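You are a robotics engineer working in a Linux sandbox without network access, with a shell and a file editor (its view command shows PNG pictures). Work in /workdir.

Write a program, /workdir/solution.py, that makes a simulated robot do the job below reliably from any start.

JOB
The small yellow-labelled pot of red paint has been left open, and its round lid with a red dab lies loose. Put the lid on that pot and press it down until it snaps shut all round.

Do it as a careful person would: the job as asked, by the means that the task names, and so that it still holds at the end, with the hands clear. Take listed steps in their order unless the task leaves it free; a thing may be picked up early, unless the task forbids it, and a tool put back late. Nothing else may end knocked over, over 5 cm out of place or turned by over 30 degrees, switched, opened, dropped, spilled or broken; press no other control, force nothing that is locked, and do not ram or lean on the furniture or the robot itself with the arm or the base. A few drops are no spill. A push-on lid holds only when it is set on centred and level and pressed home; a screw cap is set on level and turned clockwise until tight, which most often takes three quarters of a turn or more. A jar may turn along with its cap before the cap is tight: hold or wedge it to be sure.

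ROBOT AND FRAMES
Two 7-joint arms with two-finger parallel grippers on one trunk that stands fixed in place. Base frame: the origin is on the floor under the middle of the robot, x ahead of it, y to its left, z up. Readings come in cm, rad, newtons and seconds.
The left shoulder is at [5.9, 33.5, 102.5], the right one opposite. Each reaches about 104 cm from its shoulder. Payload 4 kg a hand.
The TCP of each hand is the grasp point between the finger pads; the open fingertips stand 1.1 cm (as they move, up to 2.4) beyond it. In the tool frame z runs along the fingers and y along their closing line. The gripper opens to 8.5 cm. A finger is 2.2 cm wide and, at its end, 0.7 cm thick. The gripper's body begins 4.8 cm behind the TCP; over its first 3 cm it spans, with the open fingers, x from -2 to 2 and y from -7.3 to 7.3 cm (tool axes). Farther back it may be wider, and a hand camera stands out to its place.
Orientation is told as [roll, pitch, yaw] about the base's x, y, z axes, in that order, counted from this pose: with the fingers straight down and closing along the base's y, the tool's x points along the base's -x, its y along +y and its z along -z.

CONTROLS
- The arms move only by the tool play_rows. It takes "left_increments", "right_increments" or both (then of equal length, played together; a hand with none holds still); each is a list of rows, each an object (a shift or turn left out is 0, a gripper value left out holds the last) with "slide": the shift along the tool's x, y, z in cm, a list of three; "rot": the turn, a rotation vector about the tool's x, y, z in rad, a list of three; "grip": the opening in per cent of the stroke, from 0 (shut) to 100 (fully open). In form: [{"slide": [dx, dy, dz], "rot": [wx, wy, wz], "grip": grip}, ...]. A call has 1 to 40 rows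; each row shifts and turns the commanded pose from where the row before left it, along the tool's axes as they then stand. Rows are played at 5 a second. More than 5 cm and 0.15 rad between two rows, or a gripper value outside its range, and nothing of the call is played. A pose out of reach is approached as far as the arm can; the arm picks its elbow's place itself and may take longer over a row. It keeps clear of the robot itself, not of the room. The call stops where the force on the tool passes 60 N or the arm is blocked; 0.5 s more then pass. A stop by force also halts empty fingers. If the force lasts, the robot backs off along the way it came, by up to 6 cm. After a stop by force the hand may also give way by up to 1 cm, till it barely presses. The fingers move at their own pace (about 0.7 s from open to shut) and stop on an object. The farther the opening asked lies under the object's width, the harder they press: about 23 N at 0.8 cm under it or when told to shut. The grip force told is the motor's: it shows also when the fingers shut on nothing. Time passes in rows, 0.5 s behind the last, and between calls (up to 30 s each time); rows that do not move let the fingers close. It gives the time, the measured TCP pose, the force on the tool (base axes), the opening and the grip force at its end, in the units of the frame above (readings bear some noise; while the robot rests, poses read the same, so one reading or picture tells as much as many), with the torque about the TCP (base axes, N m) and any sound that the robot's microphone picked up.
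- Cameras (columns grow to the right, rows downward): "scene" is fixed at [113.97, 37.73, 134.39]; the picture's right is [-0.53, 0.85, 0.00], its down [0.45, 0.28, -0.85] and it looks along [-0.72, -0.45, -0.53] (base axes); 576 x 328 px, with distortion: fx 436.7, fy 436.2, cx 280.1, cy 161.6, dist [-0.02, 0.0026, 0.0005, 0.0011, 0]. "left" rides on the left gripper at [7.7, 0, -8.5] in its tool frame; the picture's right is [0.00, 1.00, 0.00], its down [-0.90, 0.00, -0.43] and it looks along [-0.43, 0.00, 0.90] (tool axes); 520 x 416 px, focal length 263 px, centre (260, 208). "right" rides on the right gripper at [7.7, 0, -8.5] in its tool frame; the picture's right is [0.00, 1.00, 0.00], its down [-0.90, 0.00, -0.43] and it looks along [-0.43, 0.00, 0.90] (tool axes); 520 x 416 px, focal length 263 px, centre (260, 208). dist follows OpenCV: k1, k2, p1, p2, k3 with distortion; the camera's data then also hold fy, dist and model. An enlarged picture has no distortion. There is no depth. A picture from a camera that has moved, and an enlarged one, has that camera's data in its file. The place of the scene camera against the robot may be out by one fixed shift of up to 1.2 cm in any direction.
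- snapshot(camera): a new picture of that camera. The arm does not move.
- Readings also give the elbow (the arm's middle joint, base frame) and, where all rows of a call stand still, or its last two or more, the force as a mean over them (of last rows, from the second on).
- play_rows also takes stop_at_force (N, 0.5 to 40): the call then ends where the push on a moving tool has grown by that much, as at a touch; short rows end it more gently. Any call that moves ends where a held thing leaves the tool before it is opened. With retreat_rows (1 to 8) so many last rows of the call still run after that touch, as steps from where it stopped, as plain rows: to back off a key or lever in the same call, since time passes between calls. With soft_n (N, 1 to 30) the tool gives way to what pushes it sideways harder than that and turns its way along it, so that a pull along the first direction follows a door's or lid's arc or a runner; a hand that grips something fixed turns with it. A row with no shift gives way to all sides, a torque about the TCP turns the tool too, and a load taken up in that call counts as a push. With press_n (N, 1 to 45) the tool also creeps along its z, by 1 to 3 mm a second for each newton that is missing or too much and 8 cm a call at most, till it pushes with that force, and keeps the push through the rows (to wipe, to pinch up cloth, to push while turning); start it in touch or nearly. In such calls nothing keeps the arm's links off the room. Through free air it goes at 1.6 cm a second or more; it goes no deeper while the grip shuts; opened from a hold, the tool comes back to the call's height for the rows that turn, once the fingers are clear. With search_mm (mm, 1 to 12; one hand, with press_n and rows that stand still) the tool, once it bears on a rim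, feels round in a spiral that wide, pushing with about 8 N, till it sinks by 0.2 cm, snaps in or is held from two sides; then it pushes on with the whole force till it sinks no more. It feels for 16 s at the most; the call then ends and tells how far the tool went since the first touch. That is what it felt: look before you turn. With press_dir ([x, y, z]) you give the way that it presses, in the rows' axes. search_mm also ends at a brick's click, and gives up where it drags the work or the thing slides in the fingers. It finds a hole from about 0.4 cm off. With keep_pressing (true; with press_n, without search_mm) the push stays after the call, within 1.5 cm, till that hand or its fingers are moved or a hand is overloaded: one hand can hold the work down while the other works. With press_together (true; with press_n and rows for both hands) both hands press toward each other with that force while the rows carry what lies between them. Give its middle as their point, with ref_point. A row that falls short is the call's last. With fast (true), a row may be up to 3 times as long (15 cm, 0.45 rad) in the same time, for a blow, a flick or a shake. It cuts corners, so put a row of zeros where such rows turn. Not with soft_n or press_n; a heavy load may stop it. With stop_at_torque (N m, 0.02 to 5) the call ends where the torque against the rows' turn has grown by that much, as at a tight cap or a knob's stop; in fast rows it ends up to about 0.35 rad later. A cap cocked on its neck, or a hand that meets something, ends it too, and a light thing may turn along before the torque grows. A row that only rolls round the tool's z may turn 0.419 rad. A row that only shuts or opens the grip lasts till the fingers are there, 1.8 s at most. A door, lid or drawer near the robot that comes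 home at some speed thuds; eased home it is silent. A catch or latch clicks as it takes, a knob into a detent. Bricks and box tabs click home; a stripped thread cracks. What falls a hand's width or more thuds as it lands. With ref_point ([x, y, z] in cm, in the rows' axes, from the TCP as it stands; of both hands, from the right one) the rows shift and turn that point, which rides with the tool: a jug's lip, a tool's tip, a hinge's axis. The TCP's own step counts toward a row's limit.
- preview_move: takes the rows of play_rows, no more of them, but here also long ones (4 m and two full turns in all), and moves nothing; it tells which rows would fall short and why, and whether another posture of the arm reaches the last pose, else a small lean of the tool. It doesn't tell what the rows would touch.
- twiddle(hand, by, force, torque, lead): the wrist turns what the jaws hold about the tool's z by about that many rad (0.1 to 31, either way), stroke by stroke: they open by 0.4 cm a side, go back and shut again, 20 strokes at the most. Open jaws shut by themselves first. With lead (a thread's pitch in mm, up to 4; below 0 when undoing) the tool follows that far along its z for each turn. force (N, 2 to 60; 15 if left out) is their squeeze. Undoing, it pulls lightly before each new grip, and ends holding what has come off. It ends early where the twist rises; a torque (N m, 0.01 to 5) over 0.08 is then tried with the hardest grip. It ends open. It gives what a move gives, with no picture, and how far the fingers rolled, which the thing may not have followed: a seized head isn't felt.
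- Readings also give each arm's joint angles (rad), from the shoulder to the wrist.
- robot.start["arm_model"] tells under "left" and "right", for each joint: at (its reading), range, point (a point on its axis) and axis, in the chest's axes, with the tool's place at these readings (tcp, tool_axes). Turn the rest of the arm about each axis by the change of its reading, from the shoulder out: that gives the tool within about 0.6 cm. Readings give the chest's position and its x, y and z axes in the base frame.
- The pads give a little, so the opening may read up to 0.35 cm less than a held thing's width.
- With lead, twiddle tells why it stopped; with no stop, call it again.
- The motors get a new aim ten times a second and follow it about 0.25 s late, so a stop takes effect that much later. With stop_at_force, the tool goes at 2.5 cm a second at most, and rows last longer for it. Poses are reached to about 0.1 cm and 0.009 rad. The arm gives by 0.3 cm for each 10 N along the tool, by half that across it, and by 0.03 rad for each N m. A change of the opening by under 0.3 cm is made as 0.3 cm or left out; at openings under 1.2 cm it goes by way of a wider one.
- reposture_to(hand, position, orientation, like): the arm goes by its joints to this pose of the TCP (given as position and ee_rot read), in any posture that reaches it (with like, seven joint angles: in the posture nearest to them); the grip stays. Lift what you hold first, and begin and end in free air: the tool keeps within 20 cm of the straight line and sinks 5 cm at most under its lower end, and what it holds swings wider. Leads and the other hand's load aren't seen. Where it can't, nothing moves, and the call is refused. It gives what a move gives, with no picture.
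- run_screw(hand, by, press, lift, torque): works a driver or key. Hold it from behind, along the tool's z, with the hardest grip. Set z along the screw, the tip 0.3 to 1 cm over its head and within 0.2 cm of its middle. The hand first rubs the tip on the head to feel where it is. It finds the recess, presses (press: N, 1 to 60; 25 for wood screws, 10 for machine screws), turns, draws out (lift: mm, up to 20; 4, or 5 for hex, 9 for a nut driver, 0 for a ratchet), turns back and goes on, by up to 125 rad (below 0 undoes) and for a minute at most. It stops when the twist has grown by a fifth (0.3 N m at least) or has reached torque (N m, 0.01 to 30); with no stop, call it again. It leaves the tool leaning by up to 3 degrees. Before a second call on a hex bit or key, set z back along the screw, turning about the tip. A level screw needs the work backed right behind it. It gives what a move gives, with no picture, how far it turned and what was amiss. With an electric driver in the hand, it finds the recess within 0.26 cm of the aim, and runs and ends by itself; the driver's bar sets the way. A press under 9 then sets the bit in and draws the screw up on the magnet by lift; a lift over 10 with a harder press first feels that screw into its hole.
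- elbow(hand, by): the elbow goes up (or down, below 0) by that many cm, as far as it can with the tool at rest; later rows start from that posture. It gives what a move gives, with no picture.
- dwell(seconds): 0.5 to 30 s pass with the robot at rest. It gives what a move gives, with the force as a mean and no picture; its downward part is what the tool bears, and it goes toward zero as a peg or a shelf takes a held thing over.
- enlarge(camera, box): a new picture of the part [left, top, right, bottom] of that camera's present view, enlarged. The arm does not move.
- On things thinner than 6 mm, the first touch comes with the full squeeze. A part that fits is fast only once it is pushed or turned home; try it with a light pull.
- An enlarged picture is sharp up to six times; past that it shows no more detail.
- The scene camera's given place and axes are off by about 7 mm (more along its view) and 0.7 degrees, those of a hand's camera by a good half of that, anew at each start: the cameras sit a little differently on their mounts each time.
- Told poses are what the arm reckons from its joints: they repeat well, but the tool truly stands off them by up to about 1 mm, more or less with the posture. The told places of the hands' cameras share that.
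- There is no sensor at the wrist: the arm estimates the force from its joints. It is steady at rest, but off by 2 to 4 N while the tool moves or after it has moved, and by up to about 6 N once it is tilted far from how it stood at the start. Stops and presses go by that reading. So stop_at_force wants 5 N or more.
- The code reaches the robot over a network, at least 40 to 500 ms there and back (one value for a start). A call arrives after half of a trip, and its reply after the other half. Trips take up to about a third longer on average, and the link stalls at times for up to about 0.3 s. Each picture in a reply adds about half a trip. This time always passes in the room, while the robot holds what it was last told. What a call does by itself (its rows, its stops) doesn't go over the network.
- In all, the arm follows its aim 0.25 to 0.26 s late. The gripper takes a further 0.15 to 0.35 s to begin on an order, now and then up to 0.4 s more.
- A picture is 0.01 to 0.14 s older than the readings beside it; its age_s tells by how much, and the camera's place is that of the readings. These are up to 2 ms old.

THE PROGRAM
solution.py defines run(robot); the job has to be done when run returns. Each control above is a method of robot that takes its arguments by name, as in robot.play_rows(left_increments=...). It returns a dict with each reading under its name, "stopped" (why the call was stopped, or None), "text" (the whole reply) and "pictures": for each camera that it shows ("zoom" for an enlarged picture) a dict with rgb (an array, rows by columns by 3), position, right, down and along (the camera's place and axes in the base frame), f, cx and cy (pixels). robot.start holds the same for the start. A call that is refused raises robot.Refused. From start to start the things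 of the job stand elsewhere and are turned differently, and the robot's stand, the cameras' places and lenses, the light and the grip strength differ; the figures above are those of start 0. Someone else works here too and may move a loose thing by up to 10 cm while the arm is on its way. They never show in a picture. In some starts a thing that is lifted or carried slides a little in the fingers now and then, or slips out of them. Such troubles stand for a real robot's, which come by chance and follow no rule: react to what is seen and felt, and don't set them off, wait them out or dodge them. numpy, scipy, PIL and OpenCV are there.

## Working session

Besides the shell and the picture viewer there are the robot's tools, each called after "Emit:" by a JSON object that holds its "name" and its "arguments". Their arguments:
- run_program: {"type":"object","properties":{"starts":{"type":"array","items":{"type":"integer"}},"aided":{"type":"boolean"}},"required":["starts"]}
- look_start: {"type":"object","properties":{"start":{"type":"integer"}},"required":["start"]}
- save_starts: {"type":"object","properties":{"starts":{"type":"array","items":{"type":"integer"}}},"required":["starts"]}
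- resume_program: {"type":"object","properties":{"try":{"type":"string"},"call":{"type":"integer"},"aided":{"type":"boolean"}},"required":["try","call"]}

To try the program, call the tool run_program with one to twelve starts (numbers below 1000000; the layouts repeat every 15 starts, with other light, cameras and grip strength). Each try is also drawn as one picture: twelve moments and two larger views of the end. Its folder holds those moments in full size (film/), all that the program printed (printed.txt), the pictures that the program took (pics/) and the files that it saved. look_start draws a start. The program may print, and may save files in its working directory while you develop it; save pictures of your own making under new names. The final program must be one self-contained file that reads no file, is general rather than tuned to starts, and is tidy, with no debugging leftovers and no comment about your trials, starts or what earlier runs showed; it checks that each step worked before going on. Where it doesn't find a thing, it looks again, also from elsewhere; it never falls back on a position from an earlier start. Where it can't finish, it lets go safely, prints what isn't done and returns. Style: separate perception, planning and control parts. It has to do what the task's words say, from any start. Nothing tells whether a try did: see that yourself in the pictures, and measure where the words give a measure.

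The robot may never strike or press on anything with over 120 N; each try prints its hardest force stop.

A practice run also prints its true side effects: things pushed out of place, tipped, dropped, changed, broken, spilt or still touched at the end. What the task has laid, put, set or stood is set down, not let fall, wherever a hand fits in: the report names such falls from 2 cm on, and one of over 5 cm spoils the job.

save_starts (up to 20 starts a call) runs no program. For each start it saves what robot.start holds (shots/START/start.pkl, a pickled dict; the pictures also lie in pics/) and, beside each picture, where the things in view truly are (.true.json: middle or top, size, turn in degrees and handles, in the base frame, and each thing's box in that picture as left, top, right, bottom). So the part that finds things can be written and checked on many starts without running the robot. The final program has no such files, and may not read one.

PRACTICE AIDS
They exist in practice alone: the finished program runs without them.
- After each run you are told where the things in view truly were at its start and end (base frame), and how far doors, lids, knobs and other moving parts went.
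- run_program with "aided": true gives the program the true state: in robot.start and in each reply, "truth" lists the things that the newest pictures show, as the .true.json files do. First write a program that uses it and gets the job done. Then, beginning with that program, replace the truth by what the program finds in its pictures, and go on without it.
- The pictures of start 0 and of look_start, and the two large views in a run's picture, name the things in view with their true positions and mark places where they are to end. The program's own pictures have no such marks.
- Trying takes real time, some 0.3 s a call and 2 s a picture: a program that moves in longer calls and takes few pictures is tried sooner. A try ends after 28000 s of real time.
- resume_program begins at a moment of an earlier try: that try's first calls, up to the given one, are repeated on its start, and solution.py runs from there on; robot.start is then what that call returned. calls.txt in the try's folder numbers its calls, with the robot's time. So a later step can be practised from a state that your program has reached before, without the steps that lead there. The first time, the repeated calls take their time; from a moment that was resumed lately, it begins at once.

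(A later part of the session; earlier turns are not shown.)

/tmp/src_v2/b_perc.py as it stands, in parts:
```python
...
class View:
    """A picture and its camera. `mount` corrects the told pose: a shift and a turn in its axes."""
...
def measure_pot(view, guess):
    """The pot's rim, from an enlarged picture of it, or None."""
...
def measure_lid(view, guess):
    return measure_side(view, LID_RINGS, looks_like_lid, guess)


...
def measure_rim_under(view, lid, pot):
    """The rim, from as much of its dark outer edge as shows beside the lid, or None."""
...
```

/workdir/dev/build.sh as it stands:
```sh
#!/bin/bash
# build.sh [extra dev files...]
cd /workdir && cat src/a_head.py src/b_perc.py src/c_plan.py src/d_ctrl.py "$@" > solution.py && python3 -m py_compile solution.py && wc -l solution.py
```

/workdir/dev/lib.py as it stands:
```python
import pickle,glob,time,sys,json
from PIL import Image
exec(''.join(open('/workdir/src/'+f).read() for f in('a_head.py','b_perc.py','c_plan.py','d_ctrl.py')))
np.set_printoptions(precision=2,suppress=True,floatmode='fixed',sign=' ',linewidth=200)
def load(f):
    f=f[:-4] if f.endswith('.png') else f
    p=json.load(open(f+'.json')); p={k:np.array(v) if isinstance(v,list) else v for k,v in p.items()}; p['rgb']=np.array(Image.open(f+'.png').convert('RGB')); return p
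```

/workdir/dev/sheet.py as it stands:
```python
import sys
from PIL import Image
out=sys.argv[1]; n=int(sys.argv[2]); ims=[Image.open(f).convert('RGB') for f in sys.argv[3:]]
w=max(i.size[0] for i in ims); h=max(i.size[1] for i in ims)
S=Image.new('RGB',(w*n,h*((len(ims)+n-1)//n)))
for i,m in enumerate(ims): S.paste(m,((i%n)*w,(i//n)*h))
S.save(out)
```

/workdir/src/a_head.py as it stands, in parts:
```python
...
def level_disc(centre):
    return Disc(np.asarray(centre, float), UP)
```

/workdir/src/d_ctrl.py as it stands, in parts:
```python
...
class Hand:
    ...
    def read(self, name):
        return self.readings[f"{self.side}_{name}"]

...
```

Emit:
{"name": "run_program", "arguments": {"starts": [107707,200003,200,201,202], "aided": true}}

```text
start 107707: the program ran to its end; ended at 86 s after 54 calls; force stops 0; side effects: none; picture: runs/037_start107707/film.png
truly, at the start (base frame, cm): red paint pot middle [83.2, -12.7, 80.0], turned -69.0 degrees; red paint pot lid middle [72.0, 2.0, 76.4], turned -90.0 degrees
truly, at the end (base frame, cm): red paint pot middle [83.2, -12.7, 80.0], turned -69.0 degrees; red paint pot lid middle [83.2, -12.7, 82.9], turned -103.0 degrees; folded apron middle [74.1, -38.6, 79.0], turned -90.0 degrees; plywood board middle [73.3, -37.9, 76.5], turned -93.0 degrees; gift tag middle [73.8, -41.5, 80.8], turned -82.0 degrees; flowered beaker middle [94.7, -28.3, 81.1], turned -65.0 degrees; white paint brush middle [97.6, -27.7, 85.9], turned -78.0 degrees
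truly, parts that move: left screen wing turns from -100 (shut) to 100 (open) degrees: -34.7 at the start, -34.7 to -34.7 on the way, -34.7 at the end
Starting over: the right hand fell short of its goal.
Done: the lid was heard to snap, and sits centred and level on the pot.

start 200003: the program ran to its end; ended at 96 s after 54 calls; force stops 0; side effects: none; picture: runs/037_start200003/film.png
truly, at the start (base frame, cm): red paint pot middle [85.6, -15.0, 80.0], turned -165.0 degrees
truly, at the end (base frame, cm): red paint pot middle [85.6, -15.0, 80.0], turned -165.0 degrees; red paint pot lid middle [85.6, -15.0, 82.9], turned -103.0 degrees; folded apron middle [84.1, -38.6, 79.0], turned -90.0 degrees
Starting over: the right hand fell short of its goal.
Done: the lid was heard to snap, and sits centred and level on the pot.

start 200: the program ran to its end; ended at 90 s after 54 calls; force stops 0; side effects: none; picture: runs/037_start200/film.png
truly, at the start (base frame, cm): red paint pot middle [76.8, -13.3, 80.0], turned 64.0 degrees; red paint pot lid middle [77.0, 7.0, 76.4], turned -90.0 degrees
truly, at the end (base frame, cm): red paint pot middle [76.8, -13.3, 80.0], turned 64.0 degrees; red paint pot lid middle [76.8, -13.3, 82.9], turned -102.0 degrees; gift tag middle [78.8, -36.5, 80.8], turned -82.0 degrees
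Starting over: forced change of hands.
Done: the lid was heard to snap, and sits centred and level on the pot.

start 201: the program ran to its end; ended at 106 s after 54 calls; force stops 0; side effects: none; picture: runs/037_start201/film.png
truly, at the start (base frame, cm): red paint pot middle [74.6, -10.7, 80.0], turned -76.0 degrees; gift tag middle [83.8, -31.5, 80.8], turned -82.0 degrees; red paint pot lid middle [82.0, 12.0, 76.4], turned -90.0 degrees; folded apron middle [84.0, -28.6, 79.0], turned -90.0 degrees; plywood board middle [83.3, -27.9, 76.5], turned -93.0 degrees
truly, at the end (base frame, cm): red paint pot middle [74.6, -10.7, 80.0], turned -76.0 degrees; red paint pot lid middle [74.6, -10.7, 82.9], turned -107.0 degrees
Starting over: forced change of hands.
Done: the lid was heard to snap, and sits centred and level on the pot.

start 202: the program ran to its end; ended at 109 s after 63 calls; force stops 0; side effects: none; picture: runs/037_start202/film.png
truly, at the start (base frame, cm): red paint pot middle [83.2, -12.7, 80.0], turned -69.0 degrees; red paint pot lid middle [72.0, 2.0, 76.4], turned -90.0 degrees; gift tag middle [73.8, -41.5, 80.8], turned -82.0 degrees; folded apron middle [74.0, -38.6, 79.0], turned -90.0 degrees; plywood board middle [73.3, -37.9, 76.5], turned -93.0 degrees
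truly, at the end (base frame, cm): red paint pot middle [83.2, -12.7, 80.0], turned -69.0 degrees; red paint pot lid middle [83.2, -12.7, 82.9], turned -103.0 degrees; folded apron middle [74.0, -38.6, 79.0], turned -90.0 degrees; plywood board middle [73.3, -37.9, 76.5], turned -93.0 degrees; gift tag middle [73.8, -41.5, 80.8], turned -82.0 degrees; flowered beaker middle [94.7, -28.3, 81.1], turned -65.0 degrees; white paint brush middle [97.6, -27.7, 85.9], turned -78.0 degrees
Starting over: forced change of hands.
Starting over: the other hand is better placed.
Done: the lid was heard to snap, and sits centred and level on the pot.
```

```bash
cd /workdir; dev/build.sh; diff dev/solution_v2.py solution.py; awk 'length>118' solution.py; python3 -m pyflakes solution.py 2>/dev/null; grep -n -i -E "truth|open\(|trace|debug|start [0-9]|trial" solution.py
```

```text
1091 solution.py
33a34,37
> class Shortfall(Setback):
>     """An arm did not get to a pose from the posture that it was in."""
> 
> 
458a463
> FREE_HEIGHT = WORK_HEIGHT + 19.0  # above it a hand may swing about
493a499
>         self.easy_posture = np.mean(model["range"], axis=1)
513,516c519,521
<     def parking_pose(self, axes):
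<         """Out of the other arm's way, with a hand that has these axes turned to point straight down."""
<         place = self.shoulder + [36.0, 4.5 * np.sign(self.shoulder[1]), 3.5]
<         return Pose(place, turn_from_up(-axes[:, 2]).T @ axes)
---
>     def parking_pose(self):
>         """Out of the other arm's way."""
>         return Pose(self.shoulder + [36.0, 4.5 * np.sign(self.shoulder[1]), 3.5], hand_axes(0.0, 0.0))
652a658
> TOOL_AT_REST = np.diag([-1.0, 1.0, -1.0])  # the tool's axes where roll, pitch and yaw read zero
690c696
<         axes = Rotation.from_euler("xyz", self.read("ee_rot")).as_matrix() @ np.diag([-1.0, 1.0, -1.0])
---
>         axes = Rotation.from_euler("xyz", self.read("ee_rot")).as_matrix() @ TOOL_AT_REST
708a715,720
>     def check_arrival(self, goal):
>         if self.readings["stopped"]:
>             raise Setback(self.readings["stopped"])
>         if length(self.pose.position - goal.position) > 1.5:
>             raise Shortfall(f"the {self.side} hand fell short of its goal")
> 
710,712c722,734
<         stopped = self.play(self.rows_to(goal, step))
<         if stopped or length(self.pose.position - goal.position) > 1.5:
<             raise Setback(stopped or f"the {self.side} hand fell short of its goal")
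---
>         self.play(self.rows_to(goal, step))
>         self.check_arrival(goal)
> 
>     def unwind_to(self, goal):
>         """Goes through free air to a pose, if it can in the posture farthest from the joints' ends."""
>         orientation = Rotation.from_matrix(goal.axes @ TOOL_AT_REST).as_euler("xyz")
>         try:
>             self.readings = self.link.call("reposture_to", hand=self.side, position=goal.position.tolist(),
>                                            orientation=orientation.tolist(), like=self.arm.easy_posture.tolist())
>         except Setback:
>             self.turn_camera_ahead()
>             self.play(self.rows_to(goal, 3.0))
>         self.check_arrival(goal)
790a813
>         self.unwound = False  # whether the arms are in postures that have served so far
800c823,826
<         """Parks the other hand and brings this one over the table."""
---
>         """Parks the other hand and brings this one over the table, each in an easy posture."""
>         if self.hand.pose.position[2] < FREE_HEIGHT:
>             self.go(survey_pose(self.hand.arm, SURVEY_PLACES[0]))
>         self.unwound = False
803,805c829,831
<         self.idle.travel(self.idle.arm.parking_pose(self.idle.pose.axes), self.safe_height + 3.0)
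<         hand.turn_camera_ahead()
<         self.go(survey_pose(hand.arm, SURVEY_PLACES[0]))
---
>         self.idle.unwind_to(self.idle.arm.parking_pose())
>         hand.unwind_to(survey_pose(hand.arm, SURVEY_PLACES[0]))
>         self.unwound = True
1030a1057,1058
>         if not self.unwound:
>             self.begin_with(self.hand)
1040d1067
<         self.begin_with(self.hand)
1045a1073
>                 self.unwound &= not isinstance(setback, Shortfall)
```

```bash
cd /workdir; cat src/b_perc.py
```

```text
# ---------------------------------------------------------------------------------------------
# Perception
# ---------------------------------------------------------------------------------------------

ANGLES = np.linspace(0.0, 2 * np.pi, 120, endpoint=False)


class View:
    """A picture and its camera. `mount` corrects the told pose: a shift and a turn in its axes."""

    def __init__(self, picture, mount=np.zeros(6)):
        self.rgb = np.asarray(picture["rgb"], np.float32)
        told = np.stack([picture["right"], picture["down"], picture["along"]], axis=1)
        told = Rotation.from_matrix(told).as_matrix()
        self.position = np.asarray(picture["position"], float) + told @ mount[:3]
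        self.axes = told @ turn(mount[3:])
        self.focal = np.array([picture["f"], picture.get("fy", picture["f"])])
        self.middle = np.array([picture["cx"], picture["cy"]]) - 0.5
        self.radial = np.asarray(picture.get("dist", [0.0, 0.0]), float)[:2]
        self.size = np.array(self.rgb.shape[1::-1])

    def project(self, points):
        local = (points - self.position) @ self.axes
        ideal = np.clip(local[..., :2] / np.maximum(local[..., 2:], 1e-3), -1.5, 1.5)
        square = (ideal ** 2).sum(axis=-1, keepdims=True)
        return self.middle + self.focal * ideal * (1 + square * (self.radial[0] + square * self.radial[1]))

    def shows(self, points):
        pixels = self.project(points)
        return ((pixels >= 0) & (pixels <= self.size - 1)).all(axis=-1)

    def colours(self, points, blur=0.0):
        """The colours at a two-dimensional array of points."""
        image = cv2.GaussianBlur(self.rgb, (0, 0), blur) if blur > 0.4 else self.rgb
        return cv2.remap(image, self.project(points).astype(np.float32), None, cv2.INTER_LINEAR,
                         borderMode=cv2.BORDER_REPLICATE)

    def shade(self, points):
        """The logarithm of the brightness at a two-dimensional array of points."""
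        return np.log(self.colours(points).mean(axis=-1) + 20.0)

    def pixels_per_cm(self, point):
        return self.focal[0] / max((point - self.position) @ self.axes[:, 2], 1.0)

    def onto(self, points, centre, normal):
        """Where the lines of sight through these points meet a plane."""
        sight = points - self.position
        return self.position + sight * (((centre - self.position) @ normal) / (sight @ normal))[..., None]


def redness(colours):
    """About 0.6 on red paint; at or under 0 on grey, yellow and wood."""
    red, green, blue = np.moveaxis(colours, -1, 0)
    return (red - green - np.abs(green - blue)) / (red + 20.0)


def saturation(colours):
    return np.ptp(colours, axis=-1) / (colours.max(axis=-1) + 20.0)


def finger_outline(gap):
    """Points on the outline of the open pads as the hand camera sees it, with directions that
    lead off the pads there (tool axes)."""
    points, outward = [], []
    for side in (-1.0, 1.0):
        face = side * gap / 2
        for thickness in np.linspace(0.12, 0.5, 6):
            points.append([PAD_HALF_WIDTH - 0.11, face + side * thickness, TIP_OPEN - 0.19])
            outward.append([0.78, 0.0, 0.63])
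        for across in np.linspace(-0.45, 0.45, 8):
            points.append([across, face, TIP_OPEN])
            outward.append([0.0, -side, 0.0])
        for back in np.linspace(0.8, 2.8, 10):
            points.append([-PAD_HALF_WIDTH, face, TIP_OPEN - back])
            outward.append([0.0, -side, 0.0])
    return np.array(points), np.array(outward)


def calibrate_mount(view, tool, gap):
    """How a hand camera sits off its told pose, from where it sees its own open fingers.

    Returns the correction for a View, or None where the fingers do not stand out.
    """
    local, outward = finger_outline(gap)
    points, outward = tool.position + local @ tool.axes.T, outward @ tool.axes.T

    def as_seen(where, mount):
        """Where the uncorrected view shows these points if the camera has that correction."""
        return view.position + ((where - view.position) @ view.axes - mount[:3]) @ turn(mount[3:]) @ view.axes.T

    def misses(mount):
        return ((as_seen(points, mount) - edges) * across).sum(axis=1)

    shifts = np.stack(np.meshgrid(*[np.arange(-1.4, 1.41, 0.1)] * 3), axis=-1).reshape(-1, 3)
    shifted = points - (shifts @ view.axes.T)[:, None]
    contrast = np.clip(view.shade(shifted + 0.08 * outward) - view.shade(shifted - 0.08 * outward), -0.6, 0.6)
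    mount = np.r_[shifts[contrast.mean(axis=1).argmax()], np.zeros(3)]
    prior = np.array([0.02, 0.02, 0.02, 20.0, 20.0, 1.4])
    for span in (0.25, 0.15, 0.08):
        offsets = np.arange(-span, span, 0.005)
        lines = as_seen(points, mount)[:, None] + outward[:, None] * offsets[:, None]
        steps = gaussian_filter1d(view.shade(lines), 4.0, axis=1, order=1)
        edges = lines[np.arange(len(lines)), steps.argmax(axis=1)]
        sight = edges - view.position
        across = np.cross(sight, np.cross(outward, sight))
        across /= np.linalg.norm(across, axis=1, keepdims=True)
        mount = least_squares(lambda m: np.r_[misses(m), prior * m], mount, loss="soft_l1", f_scale=0.01).x
    on_edge = (np.abs(misses(mount)) < 0.03) & (steps.max(axis=1) > 0.015)
    return mount if on_edge.mean() > 0.75 else None


def ring_peaks(view, rings, plane, half_width, resolution, scales, count):
    """Discs near a plane whose rings run along edges in the picture, the best first.

    The picture is redrawn square to the plane; a scale is a disc's apparent size there, and so
    tells how much nearer to the camera it lies.
    """
    ticks = np.arange(-half_width, half_width, 1.0 / resolution)
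    grid = plane.points(*np.meshgrid(ticks, ticks))
    patch = view.colours(grid, blur=0.5 * view.pixels_per_cm(plane.centre) / resolution)
    gx = cv2.Sobel(patch, -1, 1, 0, scale=1 / 8)
    gy = cv2.Sobel(patch, -1, 0, 1, scale=1 / 8)
    weight = view.shows(grid) / ((gx ** 2 + gy ** 2).sum(axis=-1) + 80.0)
    straight = ((gx ** 2 - gy ** 2).sum(axis=-1) * weight).astype(np.float32)
    slanted = ((2 * gx * gy).sum(axis=-1) * weight).astype(np.float32)

    eye = (view.position - plane.centre) @ turn_from_up(plane.normal)
    scores = []
    for scale in scales:
        reach = int(scale * (rings[0][0] + 0.4) * resolution) + 3
        x, y = np.meshgrid(*[np.arange(-reach, reach + 1) / resolution] * 2)
        kernel = np.zeros(x.shape, complex)
        for radius, height in rings:
            rise = scale * height / eye[2]
            offset = (x + rise * eye[0]) + 1j * (y + rise * eye[1])
            band = np.exp(-0.5 * ((np.abs(offset) - scale * radius * (1 + rise)) * resolution / 0.7) ** 2)
            kernel += band * np.exp(2j * np.angle(offset)) / (band.sum() * len(rings))
        scores.append(cv2.filter2D(straight, -1, kernel.real, borderType=cv2.BORDER_CONSTANT)
                      + cv2.filter2D(slanted, -1, kernel.imag, borderType=cv2.BORDER_CONSTANT))
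    best, scale_index = np.max(scores, axis=0), np.argmax(scores, axis=0)
    rows, columns = np.nonzero((best == maximum_filter(best, int(2 * resolution))) & (best > 0.15))
    order = np.argsort(-best[rows, columns])[:count]
    return [Disc(view.position + (grid[r, c] - view.position) / scales[scale_index[r, c]], plane.normal, best[r, c])
            for r, c in zip(rows[order], columns[order])]


def ring_edges(view, disc, ring, span, paint_inside):
    """The edge nearest to a ring at each angle, and its strength (1 is clear)."""
    radius, height = ring
    step = 0.33 / view.pixels_per_cm(disc.centre)
    count = int(span / step) + 8
    offsets = np.arange(-count, count + 1) * step
    points = disc.polar(radius + offsets, ANGLES, height)
    colours = view.colours(points)
    if paint_inside:
        slope = -150.0 * gaussian_filter1d(np.clip(redness(colours), 0.0, 0.5), 2.5, axis=1, order=1)
    else:
        colours = gaussian_filter1d(colours, 0.6, axis=0, mode="wrap")
        slope = np.linalg.norm(gaussian_filter1d(colours, 2.5, axis=1, order=1), axis=-1)
    peaks = (slope == maximum_filter(slope, (1, 3))) & (np.abs(offsets) <= span + step)
    chosen = (peaks * slope * np.exp(-0.5 * (offsets / span) ** 2)).argmax(axis=1)
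    index = np.arange(len(ANGLES)), chosen
    return points[index], np.clip(slope[index] / 2.0, 0.0, 1.0) * peaks[index] * view.shows(points[index])


def fit_disc(view, rings, guess, spans, may_tilt=False):
    """Moves a disc until its rings lie on the picture's edges."""
    def disc_of(x):
        return Disc(x[:3], guess.tipped(*x[3:]) if may_tilt else guess.normal)

    def misses(x):
        disc = disc_of(x)
        result = []
        for (radius, height), (points, _) in zip(rings, edges):
            middle = disc.centre + height * disc.normal
            result.append(np.linalg.norm(view.onto(points, middle, disc.normal) - middle, axis=1) - radius)
        return np.array(result)

    x = np.r_[guess.centre, 0.0, 0.0] if may_tilt else guess.centre
    pixel = 1.0 / view.pixels_per_cm(guess.centre)
    for span in spans:
        edges = [ring_edges(view, disc_of(x), ring, max(span, 1.2 * pixel), ring is POT_RINGS[1]) for ring in rings]
        strength = np.array([s for _, s in edges])
        start = x
        x = least_squares(lambda v: np.r_[(misses(v) * strength).ravel(), 0.01 * (v - start)], x,
                          loss="soft_l1", f_scale=max(0.15 * span, 0.3 * pixel)).x
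    disc = disc_of(x)
    disc.support = float((strength * (np.abs(misses(x)) < max(0.025, 0.7 * pixel))).mean())
    return disc


def looks_like_lid(view, disc):
    """A red dab on bare metal."""
    face = view.colours(disc.polar(np.linspace(0.2, 2.5, 14), ANGLES, -0.3))
    flange = view.colours(disc.polar(np.linspace(3.05, 3.3, 3), ANGLES))
    dab = redness(face) > 0.12
    return (0.08 < dab.mean() < 0.85 and (dab | (saturation(face) < 0.35)).mean() > 0.85
            and ((saturation(flange) < 0.35) & (redness(flange) < 0.15)).mean() > 0.8)


def looks_like_underside(view, disc):
    """Bare metal, smooth all over."""
    face = disc.polar(np.linspace(0.2, 2.8, 14), ANGLES)
    colours = view.colours(face)
    bare = (saturation(colours) < 0.35) & (redness(colours) < 0.12)
    return bare.mean() > 0.97 and np.abs(np.diff(view.shade(face), axis=1)).mean() < 0.03


def looks_like_open_pot(view, disc):
    """Red (or glare) up to a metal rim, over a yellow label wherever the wall is in sight."""
    mouth = view.colours(disc.polar(np.linspace(0.3, 3.15, 14), ANGLES))
    paint = redness(mouth) > 0.25
    if paint[:, -3:].mean() < 0.6 or (paint | (mouth[..., 0] > 200)).mean() < 0.9:
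        return False
    if (redness(view.colours(disc.polar([3.65], ANGLES))) > 0.3).mean() > 0.3:
        return False
    eye = view.position - disc.centre
    if np.arctan2(np.hypot(*eye[:2]), eye[2]) < 0.45:
        return True
    facing = np.arctan2(eye[1], eye[0]) + np.linspace(-0.8, 0.8, 24)
    wall = view.colours(disc.polar(np.full(6, POT_RADIUS), facing, -np.linspace(1.5, 4.5, 6)))
    return ((redness(wall) < 0.15) & (wall[..., 1] > 1.3 * wall[..., 2])).mean() > 0.25


def spot(view, rings, looks_right, around, half_width):
    """The level disc of this kind that a wide picture shows best near a place, or None."""
    peaks = ring_peaks(view, rings, level_disc(around), half_width, 7.0, np.geomspace(0.74, 1.4, 24), 12)
    for peak in peaks:
        disc = fit_disc(view, rings, peak, (0.3, 0.15))
        if disc.support > 0.4 and abs(disc.centre[2] - WORK_HEIGHT) < 9.0 and looks_right(view, disc):
            return disc
    return None


def spot_lid(view, around, half_width=40.0):
    return spot(view, LID_RINGS[::2], looks_like_lid, around, half_width)


def spot_pot(view, around, half_width=40.0):
    return spot(view, POT_RINGS, looks_like_open_pot, around, half_width)


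def spot_upturned_lid(view, around, pot):
    """The lid where it lies upside down at about the height of the pot's foot, or None."""
    def plausible(_, disc):
        return abs(disc.centre[2] - (pot.centre[2] - POT_HEIGHT)) < 2.5 and looks_like_underside(view, disc)

    return spot(view, UNDERSIDE_RINGS, plausible, around, 30.0)


def spot_leaning_lid(view, pot):
    """The lid where it leans on the pot or on something near it with its face in sight, or None."""
    def plausible(disc):
        return abs(disc.lowest - (pot.centre[2] - POT_HEIGHT)) < 2.5 and looks_like_lid(view, disc)

    around = pot.centre - 0.5 * POT_HEIGHT * UP
    normals = [turn(angle * UP) @ [np.sin(tilt), 0.0, np.cos(tilt)]
               for tilt in (0.3, 0.6, 0.9, 1.2, 1.5) for angle in ANGLES[::6]]
    peaks = [peak for normal in normals if normal @ unit(view.position - around) > 0.45
             for peak in ring_peaks(view, LID_RINGS[::2], Disc(around, normal), 15.0, 6.0,
                                    np.geomspace(0.8, 1.6, 18), 6) if plausible(peak)]
    discs = [fit_disc(view, LID_RINGS[::2], peak, (0.3, 0.2, 0.15), may_tilt=True)
             for peak in sorted(peaks, key=lambda peak: -peak.support)[:12]]
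    return max(filter(plausible, discs), key=lambda disc: disc.support, default=None)


def measure_pot(view, guess):
    """The pot's rim, from an enlarged picture of it, or None."""
    for peak in ring_peaks(view, POT_RINGS, guess, 7.0, 16.0, np.geomspace(0.86, 1.16, 21), 2):
        disc = fit_disc(view, POT_RINGS, peak, (0.25, 0.12, 0.06, 0.05))
        if disc.support > 0.5 and looks_like_open_pot(view, disc):
            return disc
    return None


def measure_side(view, rings, looks_right, guess):
    """One side of the lid and its tilt, from an enlarged picture of it, or None."""
    leanings = [guess.normal] + [guess.tipped(0.2 * np.cos(a), 0.2 * np.sin(a)) for a in ANGLES[::20]]
    best = None
    for normal in (normal for normal in leanings if normal @ unit(view.position - guess.centre) > 0.2):
        for peak in ring_peaks(view, rings, Disc(guess.centre, normal), 6.5, 20.0, np.geomspace(0.88, 1.14, 21), 1):
            disc = fit_disc(view, rings, peak, (0.12, 0.08, 0.07, 0.05, 0.04), may_tilt=True)
            if looks_right(view, disc) and (best is None or disc.support > best.support):
                best = disc
        if best is not None and best.support > 0.8 and length(best.normal - guess.normal) < 0.06:
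            break
    return best if best is not None and best.support > 0.6 else None


def measure_lid(view, guess):
    return measure_side(view, LID_RINGS, looks_like_lid, guess)


def measure_upturned_lid(view, guess):
    disc = measure_side(view, UNDERSIDE_RINGS, looks_like_underside, guess)
    return disc and replace(disc, upturned=True)


def measure_lid_either_way(view, guess):
    """As measure_lid, for a guess that may have taken the wrong one of a slanted circle's two normals."""
    sight = unit(view.position - guess.centre)
    mirrored = Disc(guess.centre, 2 * (guess.normal @ sight) * sight - guess.normal)
    return measure_lid(view, guess) or measure_lid(view, mirrored)


def behind(view, points, centre, normal, radius):
    """Whether the lines of sight through these points pass through a disc."""
    return np.linalg.norm(view.onto(points, centre, normal) - centre, axis=-1) < radius


def measure_rim_under(view, lid, pot):
    """The rim, from as much of its dark outer edge as shows beside the lid, or None."""
    (radius, height), (lid_radius, lid_height) = POT_RINGS[0], LID_RINGS[0]
    spokes = level_disc(np.zeros(3)).polar([1.0], ANGLES)[:, 0]
    centre = pot.centre
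    for span, step in ((1.0, 0.05), (0.08, 0.01)):
        centres = level_disc(centre).points(*np.meshgrid(*[np.arange(-span, span + 1e-6, step)] * 2)).reshape(-1, 3)
        edge = (centres + height * UP)[:, None] + radius * spokes
        contrast = np.clip(view.shade(edge + 0.04 * spokes) - view.shade(edge - 0.04 * spokes), -0.6, 0.6)
        contrast[behind(view, edge, lid.centre + lid_height * lid.normal, lid.normal, lid_radius + 0.04)] = 0.0
        scores = contrast.mean(axis=1)
        centre = centres[scores.argmax()]
    return Disc(centre, UP, scores.max()) if scores.max() > 0.12 else None


def paint_shows_beside(view, lid, pot):
    """Whether paint is in sight round the lid where this pot would show none."""
    points = pot.polar(np.linspace(4.0, 7.5, 15), ANGLES)
    free = view.shows(points) & ~behind(view, points, lid.centre, lid.normal, LID_RADIUS + 0.2)
    for depth in np.linspace(0.0, POT_HEIGHT, 5):
        free &= ~behind(view, points, pot.centre - depth * UP, UP, POT_RADIUS + 0.35)
    return (free & (redness(view.colours(points)) > 0.3)).mean() > 0.01
```

Emit:
{"name": "run_program", "arguments": {"starts": [310001,321102,332203,343304,354405,365506,376607,387708,398809,409910,421011,432112]}}

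```text
start 310001: the program ran to its end; ended at 73 s after 43 calls; force stops 0; side effects: none; picture: runs/038_start310001/film.png
truly, at the start (base frame, cm): red paint pot middle [81.8, -15.6, 80.0], turned -59.0 degrees; red paint pot lid middle [82.0, 7.0, 76.4], turned -90.0 degrees
truly, at the end (base frame, cm): red paint pot middle [81.8, -15.1, 80.0], turned -58.0 degrees; red paint pot lid middle [81.8, -15.1, 82.9], turned -103.0 degrees; folded apron middle [84.0, -33.6, 79.0], turned -90.0 degrees; plywood board middle [83.3, -32.9, 76.5], turned -93.0 degrees; gift tag middle [83.8, -36.5, 80.8], turned -82.0 degrees
Done: the lid was heard to snap, and sits centred and level on the pot.

start 321102: the program ran to its end; ended at 88 s after 57 calls; force stops 0; side effects: none; picture: runs/038_start321102/film.png
truly, at the start (base frame, cm): red paint pot middle [72.9, -14.6, 80.0], turned -52.0 degrees; red paint pot lid middle [72.0, 7.0, 76.4], turned -90.0 degrees
truly, at the end (base frame, cm): red paint pot middle [72.8, -14.6, 80.0], turned -52.0 degrees; red paint pot lid middle [72.8, -14.6, 82.9], turned -101.0 degrees; folded apron middle [74.1, -33.6, 79.0], turned -90.0 degrees; plywood board middle [73.3, -32.9, 76.5], turned -93.0 degrees; gift tag middle [73.8, -36.5, 80.8], turned -82.0 degrees; flowered beaker middle [94.7, -23.3, 81.1], turned -65.0 degrees; white paint brush middle [97.6, -22.7, 85.9], turned -78.0 degrees
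Starting over: stopped in row 7 (right hand): the held thing left the tool; the commanded pose is now the measured one.
Done: the lid was heard to snap, and sits centred and level on the pot.

start 332203: the program ran to its end; ended at 80 s after 43 calls; force stops 0; side effects: none; picture: runs/038_start332203/film.png
truly, at the start (base frame, cm): red paint pot middle [83.2, -5.9, 80.0], turned 64.0 degrees; gift tag middle [73.8, -31.5, 80.8], turned -82.0 degrees; folded apron middle [74.0, -28.6, 79.0], turned -90.0 degrees; plywood board middle [73.3, -27.9, 76.5], turned -93.0 degrees
truly, at the end (base frame, cm): red paint pot middle [83.2, -5.9, 80.0], turned 64.0 degrees; red paint pot lid middle [83.2, -5.9, 82.9], turned -101.0 degrees; folded apron middle [74.0, -28.6, 79.0], turned -90.0 degrees; gift tag middle [73.8, -31.5, 80.8], turned -82.0 degrees; plywood board middle [73.3, -27.9, 76.5], turned -93.0 degrees; flowered beaker middle [94.7, -18.3, 81.1], turned -65.0 degrees; white paint brush middle [97.6, -17.7, 85.9], turned -78.0 degrees; flowered beaker middle [94.7, -28.8, 81.1], turned -69.0 degrees; pink-flecked paint brush middle [97.7, -28.7, 86.2], turned -90.0 degrees
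Done: the lid was heard to snap, and sits centred and level on the pot.

start 343304: the program ran to its end; ended at 70 s after 43 calls; force stops 0; side effects: none; picture: runs/038_start343304/film.png
truly, at the start (base frame, cm): red paint pot middle [72.3, -12.9, 80.0], turned -125.0 degrees; red paint pot lid middle [72.0, 7.0, 76.4], turned -90.0 degrees
truly, at the end (base frame, cm): red paint pot middle [72.3, -12.9, 80.0], turned -125.0 degrees; red paint pot lid middle [72.3, -12.9, 82.9], turned -103.0 degrees; folded apron middle [74.0, -33.6, 79.0], turned -90.0 degrees; plywood board middle [73.3, -32.9, 76.5], turned -93.0 degrees; gift tag middle [73.8, -36.5, 80.8], turned -82.0 degrees; flowered beaker middle [94.7, -23.3, 81.1], turned -65.0 degrees; white paint brush middle [97.6, -22.7, 85.9], turned -78.0 degrees
Done: the lid was heard to snap, and sits centred and level on the pot.

start 354405: the program ran to its end; ended at 72 s after 43 calls; force stops 0; side effects: none; picture: runs/038_start354405/film.png
truly, at the start (base frame, cm): red paint pot middle [76.5, -7.2, 80.0], turned -111.0 degrees; red paint pot lid middle [72.0, 7.0, 76.4], turned -90.0 degrees
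truly, at the end (base frame, cm): red paint pot middle [76.5, -7.2, 80.0], turned -111.0 degrees; red paint pot lid middle [76.5, -7.2, 82.9], turned -99.0 degrees; folded apron middle [74.1, -33.6, 79.0], turned -90.0 degrees; plywood board middle [73.3, -32.9, 76.5], turned -93.0 degrees; gift tag middle [73.8, -36.5, 80.8], turned -82.0 degrees; flowered beaker middle [94.7, -23.3, 81.1], turned -65.0 degrees; white paint brush middle [97.6, -22.7, 85.9], turned -78.0 degrees
Done: the lid was heard to snap, and sits centred and level on the pot.

start 365506: the program ran to its end; ended at 99 s after 58 calls; force stops 0; side effects: none; picture: runs/038_start365506/film.png
truly, at the start (base frame, cm): red paint pot middle [84.9, -17.4, 80.0], turned -103.0 degrees; gift tag middle [78.8, -41.5, 80.8], turned -82.0 degrees; folded apron middle [79.0, -38.6, 79.0], turned -90.0 degrees; plywood board middle [78.3, -37.9, 76.5], turned -93.0 degrees; red paint pot lid middle [77.0, 2.0, 76.4], turned -90.0 degrees
truly, at the end (base frame, cm): red paint pot middle [84.9, -17.4, 80.0], turned -103.0 degrees; red paint pot lid middle [84.9, -17.4, 82.9], turned -100.0 degrees; folded apron middle [79.0, -38.6, 79.0], turned -90.0 degrees; plywood board middle [78.3, -37.9, 76.5], turned -93.0 degrees
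Starting over: stopped in row 9 (right hand): the held thing left the tool; the commanded pose is now the measured one.
Done: the lid was heard to snap, and sits centred and level on the pot.

start 376607: the program ran to its end; ended at 73 s after 46 calls; force stops 0; side effects: none; picture: runs/038_start376607/film.png
truly, at the start (base frame, cm): red paint pot middle [74.7, -15.2, 80.0], turned 19.0 degrees; red paint pot lid middle [72.0, 7.0, 76.4], turned -90.0 degrees
truly, at the end (base frame, cm): red paint pot middle [74.7, -15.2, 80.0], turned 19.0 degrees; red paint pot lid middle [74.7, -15.2, 82.9], turned -105.0 degrees; folded apron middle [74.0, -33.6, 79.0], turned -90.0 degrees; plywood board middle [73.3, -32.9, 76.5], turned -93.0 degrees; gift tag middle [73.8, -36.5, 80.8], turned -82.0 degrees; flowered beaker middle [94.7, -23.3, 81.1], turned -65.0 degrees; white paint brush middle [97.6, -22.7, 85.9], turned -78.0 degrees
Done: the lid was heard to snap, and sits centred and level on the pot.

start 387708: the program ran to its end; ended at 66 s after 43 calls; force stops 0; side effects: none; picture: runs/038_start387708/film.png
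truly, at the start (base frame, cm): red paint pot middle [83.9, -8.5, 80.0], turned 109.0 degrees; red paint pot lid middle [77.0, 7.0, 76.4], turned -90.0 degrees
truly, at the end (base frame, cm): red paint pot middle [83.9, -8.5, 80.0], turned 109.0 degrees; red paint pot lid middle [83.9, -8.5, 82.9], turned -101.0 degrees; folded apron middle [79.0, -33.6, 79.0], turned -90.0 degrees; plywood board middle [78.3, -32.9, 76.5], turned -93.0 degrees; gift tag middle [78.8, -36.5, 80.8], turned -82.0 degrees
Done: the lid was heard to snap, and sits centred and level on the pot.

start 398809: the program ran to its end; ended at 73 s after 43 calls; force stops 0; side effects: none; picture: runs/038_start398809/film.png
truly, at the start (base frame, cm): red paint pot middle [85.9, -10.1, 80.0], turned -112.0 degrees; red paint pot lid middle [77.0, 7.0, 76.4], turned -90.0 degrees; gift tag middle [78.8, -36.5, 80.8], turned -82.0 degrees; folded apron middle [79.0, -33.6, 79.0], turned -90.0 degrees; plywood board middle [78.3, -32.9, 76.5], turned -93.0 degrees
truly, at the end (base frame, cm): red paint pot middle [85.8, -10.0, 80.0], turned -111.0 degrees; red paint pot lid middle [85.9, -10.0, 83.0], turned -102.0 degrees; folded apron middle [79.0, -33.6, 79.0], turned -90.0 degrees; plywood board middle [78.3, -32.9, 76.5], turned -93.0 degrees; gift tag middle [78.8, -36.5, 80.8], turned -82.0 degrees
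Done: the lid was heard to snap, and sits centred and level on the pot.

start 409910: the program ran to its end; ended at 76 s after 43 calls; force stops 0; side effects: none; picture: runs/038_start409910/film.png
truly, at the start (base frame, cm): red paint pot middle [76.8, -13.3, 80.0], turned 64.0 degrees; red paint pot lid middle [77.0, 7.0, 76.4], turned -90.0 degrees; gift tag middle [78.8, -36.5, 80.8], turned -82.0 degrees; folded apron middle [79.0, -33.6, 79.0], turned -90.0 degrees; plywood board middle [78.3, -32.9, 76.5], turned -93.0 degrees
truly, at the end (base frame, cm): red paint pot middle [76.8, -13.3, 80.0], turned 64.0 degrees; red paint pot lid middle [76.8, -13.3, 82.9], turned -103.0 degrees; folded apron middle [79.0, -33.6, 79.0], turned -90.0 degrees; plywood board middle [78.3, -32.9, 76.5], turned -93.0 degrees; gift tag middle [78.8, -36.5, 80.8], turned -82.0 degrees
Done: the lid was heard to snap, and sits centred and level on the pot.

start 421011: the program ran to its end; ended at 79 s after 43 calls; force stops 0; side effects: none; picture: runs/038_start421011/film.png
truly, at the start (base frame, cm): red paint pot middle [74.6, -10.7, 80.0], turned -76.0 degrees; red paint pot lid middle [82.0, 12.0, 76.4], turned -90.0 degrees; gift tag middle [83.8, -31.5, 80.8], turned -82.0 degrees
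truly, at the end (base frame, cm): red paint pot middle [74.6, -10.6, 80.0], turned -77.0 degrees; red paint pot lid middle [74.6, -10.6, 82.9], turned -102.0 degrees; folded apron middle [84.0, -28.6, 79.0], turned -90.0 degrees; gift tag middle [83.8, -31.5, 80.8], turned -82.0 degrees; plywood board middle [83.3, -27.9, 76.5], turned -93.0 degrees
Done: the lid was heard to snap, and sits centred and level on the pot.

start 432112: the program ran to its end; ended at 70 s after 43 calls; force stops 0; side effects: none; picture: runs/038_start432112/film.png
truly, at the start (base frame, cm): red paint pot middle [83.2, -12.7, 80.0], turned -69.0 degrees; red paint pot lid middle [72.0, 2.0, 76.4], turned -90.0 degrees
truly, at the end (base frame, cm): red paint pot middle [83.2, -12.7, 80.0], turned -69.0 degrees; red paint pot lid middle [83.2, -12.7, 82.9], turned -103.0 degrees; folded apron middle [74.1, -38.6, 79.0], turned -90.0 degrees; plywood board middle [73.4, -37.9, 76.5], turned -93.0 degrees; gift tag middle [73.8, -41.5, 80.8], turned -82.0 degrees; flowered beaker middle [94.7, -28.3, 81.1], turned -65.0 degrees; white paint brush middle [97.6, -27.7, 85.9], turned -78.0 degrees
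truly, parts that move: left screen wing turns from -100 (shut) to 100 (open) degrees: -34.7 at the start, -34.7 to -34.7 on the way, -34.7 at the end
Done: the lid was heard to snap, and sits centred and level on the pot.
```

```bash
cd /workdir; cp solution.py dev/solution_v3.py; rm -rf /tmp/src_v3; cp -r src /tmp/src_v3; dev/build.sh dev/trace.py
```

```text
1127 solution.py
```

Emit:
{"name": "run_program", "arguments": {"starts": [310001,398809], "aided": true}}

```text
start 310001: the program ran to its end; ended at 74 s after 43 calls; force stops 0; side effects: none; picture: runs/039_start310001/film.png
truly, at the start (base frame, cm): red paint pot middle [81.8, -15.6, 80.0], turned -59.0 degrees; red paint pot lid middle [82.0, 7.0, 76.4], turned -90.0 degrees
truly, at the end (base frame, cm): red paint pot middle [81.8, -15.6, 80.0], turned -59.0 degrees; red paint pot lid middle [81.8, -15.6, 82.9], turned -104.0 degrees; folded apron middle [84.0, -33.6, 79.0], turned -90.0 degrees; plywood board middle [83.3, -32.9, 76.5], turned -93.0 degrees; gift tag middle [83.8, -36.5, 80.8], turned -82.0 degrees
Done: the lid was heard to snap, and sits centred and level on the pot.

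start 398809: the program ran to its end; ended at 75 s after 43 calls; force stops 0; side effects: none; picture: runs/039_start398809/film.png
truly, at the start (base frame, cm): red paint pot middle [85.9, -10.1, 80.0], turned -112.0 degrees; red paint pot lid middle [77.0, 7.0, 76.4], turned -90.0 degrees; gift tag middle [78.8, -36.5, 80.8], turned -82.0 degrees; folded apron middle [79.0, -33.6, 79.0], turned -90.0 degrees; plywood board middle [78.3, -32.9, 76.5], turned -93.0 degrees
truly, at the end (base frame, cm): red paint pot middle [85.9, -10.1, 80.0], turned -111.0 degrees; red paint pot lid middle [85.9, -10.1, 82.9], turned -101.0 degrees; folded apron middle [79.0, -33.6, 79.0], turned -90.0 degrees; plywood board middle [78.3, -32.9, 76.5], turned -93.0 degrees; gift tag middle [78.8, -36.5, 80.8], turned -82.0 degrees
Done: the lid was heard to snap, and sits centred and level on the pot.
```

View /workdir/runs/038_start310001/film.png

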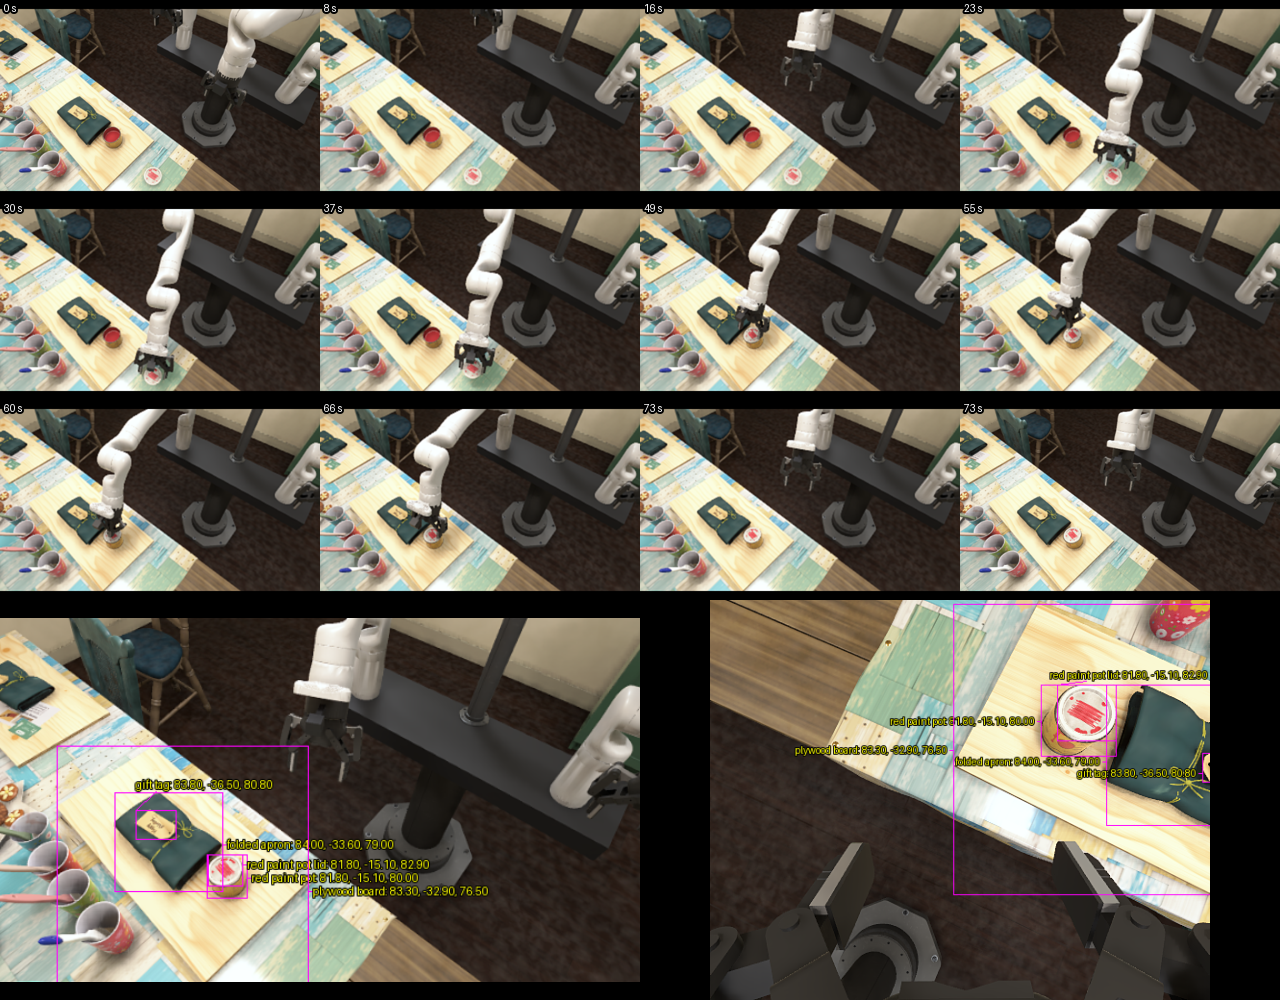

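```bash
cd /workdir; dev/build.sh; ls runs/038_start310001/pics | grep zoom.png | tr '\n' ' '; python3 - <<'EOF'
exec(open('/workdir/dev/lib.py').read())
fs=sorted(glob.glob('/workdir/runs/038_start310001/pics/*zoom.png'))
pot=level_disc([81.8,-15.6,82.9])
for f in fs[-4:]:
    v=View(load(f)); 
    p=measure_pot(v,pot)
    l=measure_lid(v,level_disc([81.8,-15.5,83.5])) or measure_lid(v,level_disc([81.8,-15.5,85.5]))
    r=l and measure_rim_under(v,l,pot)
    print(f[-12:],'cam',v.position,'pot',p and p.centre,'lid',l and l.centre,l and round(l.tilt,3),'rim',r and r.centre)
EOF
python3 dev/sheet.py /tmp/s1.png 4 $(ls runs/038_start310001/pics/*zoom.png | tail -4); sed -n '/^26 /,$p' runs/039_start310001/trace.txt | cut -c1-220
```

```text
1091 solution.py
007_zoom.png 009_zoom.png 013_zoom.png 015_zoom.png 020_zoom.png 027_zoom.png 031_zoom.png 039_zoom.png 051_zoom.png 027_zoom.png cam [ 76.15 -17.10  98.07] pot [ 81.91 -15.68  82.98] lid None None rim None
031_zoom.png cam [ 83.50 -15.16  97.94] pot None lid [ 81.93 -15.72  85.07] 0.004 rim None
039_zoom.png cam [ 84.72 -15.13 100.74] pot None lid [ 81.93 -15.24  83.46] 0.006 rim [ 81.90 -15.27  82.90]
051_zoom.png cam [ 84.61 -14.47 100.39] pot None lid [ 81.93 -15.28  83.32] 0.003 rim [ 81.92 -15.29  82.90]
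26 feel_toward<set_on r p[81.77, -15.63, 85.61] rot[0.0, 0.572, -2.915] F[-2.4, 0.4, -0.2] gap 6.93/18 | pot [81.8, -15.6, 80.0]/0 lid [81.9, -15.6, 83.6]/0
27 feel_toward<set_on r p[81.69, -15.59, 85.08] rot[-0.002, 0.564, -2.909] F[-2.7, 0.4, -0.8] gap 6.93/19 | pot [81.8, -15.6, 80.0]/0 lid [81.8, -15.6, 83.1]/0
28 grip<set_on r p[81.7, -15.59, 85.09] rot[-0.002, 0.564, -2.909] F[-2.9, 0.5, -0.7] gap 8.53/0 | pot [81.8, -15.6, 80.0]/0 lid [81.8, -15.6, 83.0]/0
29 move<rise<go<examine r p[81.65, -15.55, 86.7] rot[0.004, 0.56, -2.906] F[-2.3, 2.1, 0.5] gap 8.53/0 | pot [81.8, -15.6, 80.0]/0 lid [81.8, -15.6, 83.0]/0
30 move<go<examine r p[80.47, -15.96, 89.83] rot[-0.003, 0.358, -2.909] F[-1.9, -0.7, -2.3] gap 8.53/0 | pot [81.8, -15.6, 80.0]/0 lid [81.8, -15.6, 83.0]/0
31 view<examine | pot [81.8, -15.6, 80.0]/0 lid [81.8, -15.6, 83.0]/0
      spot_lid 0.1s [ 81.81 -15.58  83.41] tilt 0.0 s0.92 err [0.01 0.02 0.01]
32 enlarged<close_up<examine | pot [81.8, -15.6, 80.0]/0 lid [81.8, -15.6, 83.0]/0
      measure_lid 0.3s [ 81.81 -15.57  83.46] tilt 0.4 s0.96 err [0.01 0.03 0.06]
      measure_rim_under 0.1s [ 81.82 -15.58  82.94] tilt 0.0 s0.37 err [0.02 0.02 0.04]
33 grip<push<press_home r p[80.46, -15.95, 89.85] rot[-0.003, 0.358, -2.909] F[-1.9, -0.7, -2.5] gap 0.00/19 | pot [81.8, -15.6, 80.0]/0 lid [81.8, -15.6, 83.0]/0
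34 move<push<press_home r p[82.34, -15.43, 87.5] rot[-0.002, 0.362, -2.915] F[-2.1, 0.2, -2.9] gap 0.00/18 | pot [81.8, -15.6, 80.0]/0 lid [81.8, -15.6, 83.0]/0
35 feel_toward<push<press_home r p[81.95, -15.5, 85.98] rot[-0.002, 0.362, -2.915] F[-1.6, -0.5, -0.1] gap 0.00/13 STOP hand): the force on the tool changed  | pot [81.8, -15.6, 80.0]/0 lid [81.8, -15.6, 83.0]/0
36 press<push<press_home r p[81.9, -15.56, 85.82] rot[-0.002, 0.387, -2.915] F[-2.6, -0.4, 18.3] gap 0.00/14 HEARD: SNAP | pot [81.8, -15.6, 80.0]/0 lid [81.8, -15.6, 82.9]/0
37 ease_off<push<press_home r p[82.52, -15.41, 87.96] rot[0.0, 0.363, -2.915] F[-2.7, 1.1, 0.3] gap 0.00/18 | pot [81.8, -15.6, 80.0]/0 lid [81.8, -15.6, 82.9]/0
38 grip<push<press_home r p[82.52, -15.41, 87.99] rot[0.0, 0.363, -2.915] F[-2.6, 1.2, 0.3] gap 8.53/0 | pot [81.8, -15.6, 80.0]/0 lid [81.8, -15.6, 82.9]/0
39 move<go<examine<press_home r p[80.51, -15.85, 89.85] rot[0.0, 0.361, -2.906] F[-0.6, 1.1, -1.6] gap 8.53/0 | pot [81.8, -15.6, 80.0]/0 lid [81.8, -15.6, 82.9]/0
40 view<examine<press_home | pot [81.8, -15.6, 80.0]/0 lid [81.8, -15.6, 82.9]/0
      spot_lid 0.1s [ 81.83 -15.60  83.30] tilt 0.0 s0.93 err [0.03 0.00 0.00]
41 enlarged<close_up<examine<press_home | pot [81.8, -15.6, 80.0]/0 lid [81.8, -15.6, 82.9]/0
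      measure_lid 0.3s [ 81.83 -15.59  83.33] tilt 0.2 s0.96 err [0.03 0.01 0.03]
      measure_rim_under 0.1s [ 81.82 -15.59  82.94] tilt 0.0 s0.41 err [0.02 0.01 0.04]
42 grip<let_go<withdraw r p[80.52, -15.84, 89.85] rot[0.0, 0.361, -2.906] F[-0.8, 1.3, -1.4] gap 8.53/0 | pot [81.8, -15.6, 80.0]/0 lid [81.8, -15.6, 82.9]/0
43 move<go<withdraw r p[61.09, -7.79, 101.6] rot[0.004, 0.545, -2.709] F[-2.2, 1.1, 0.3] gap 8.53/0 | pot [81.8, -15.6, 80.0]/0 lid [81.8, -15.6, 82.9]/0
```

View /tmp/s1.png

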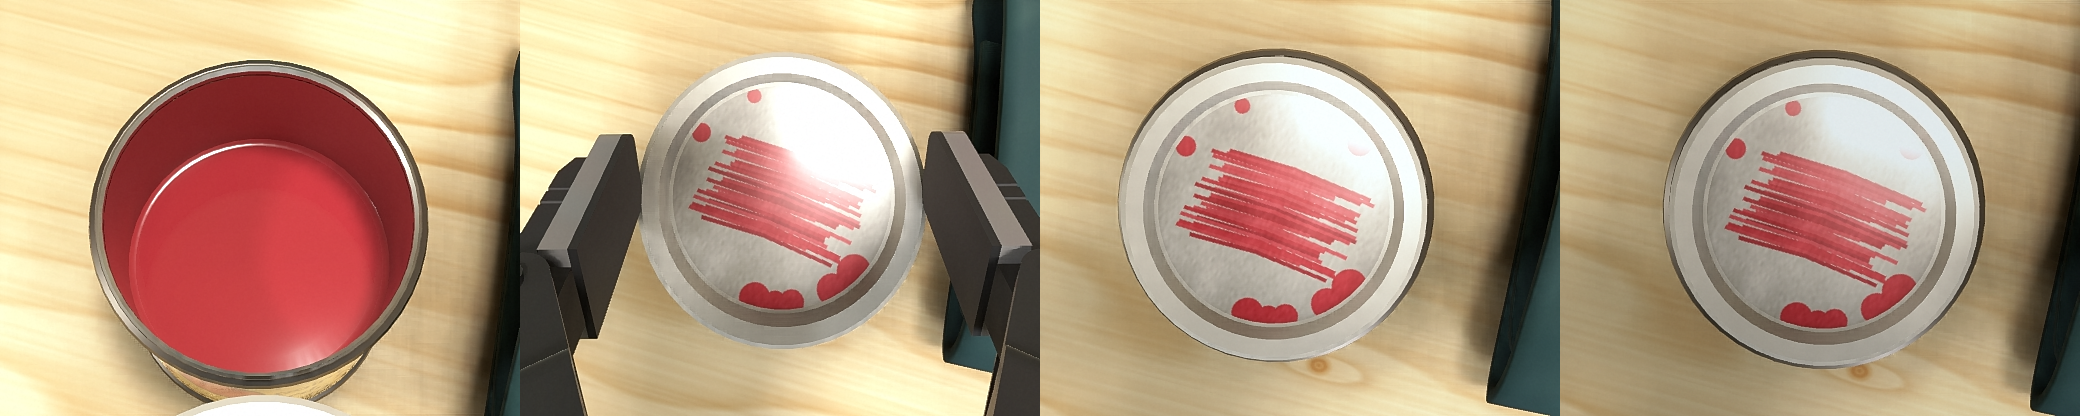

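```bash
cd /workdir; cmp solution.py dev/solution_v3.py && echo clean
```

```text
clean
```

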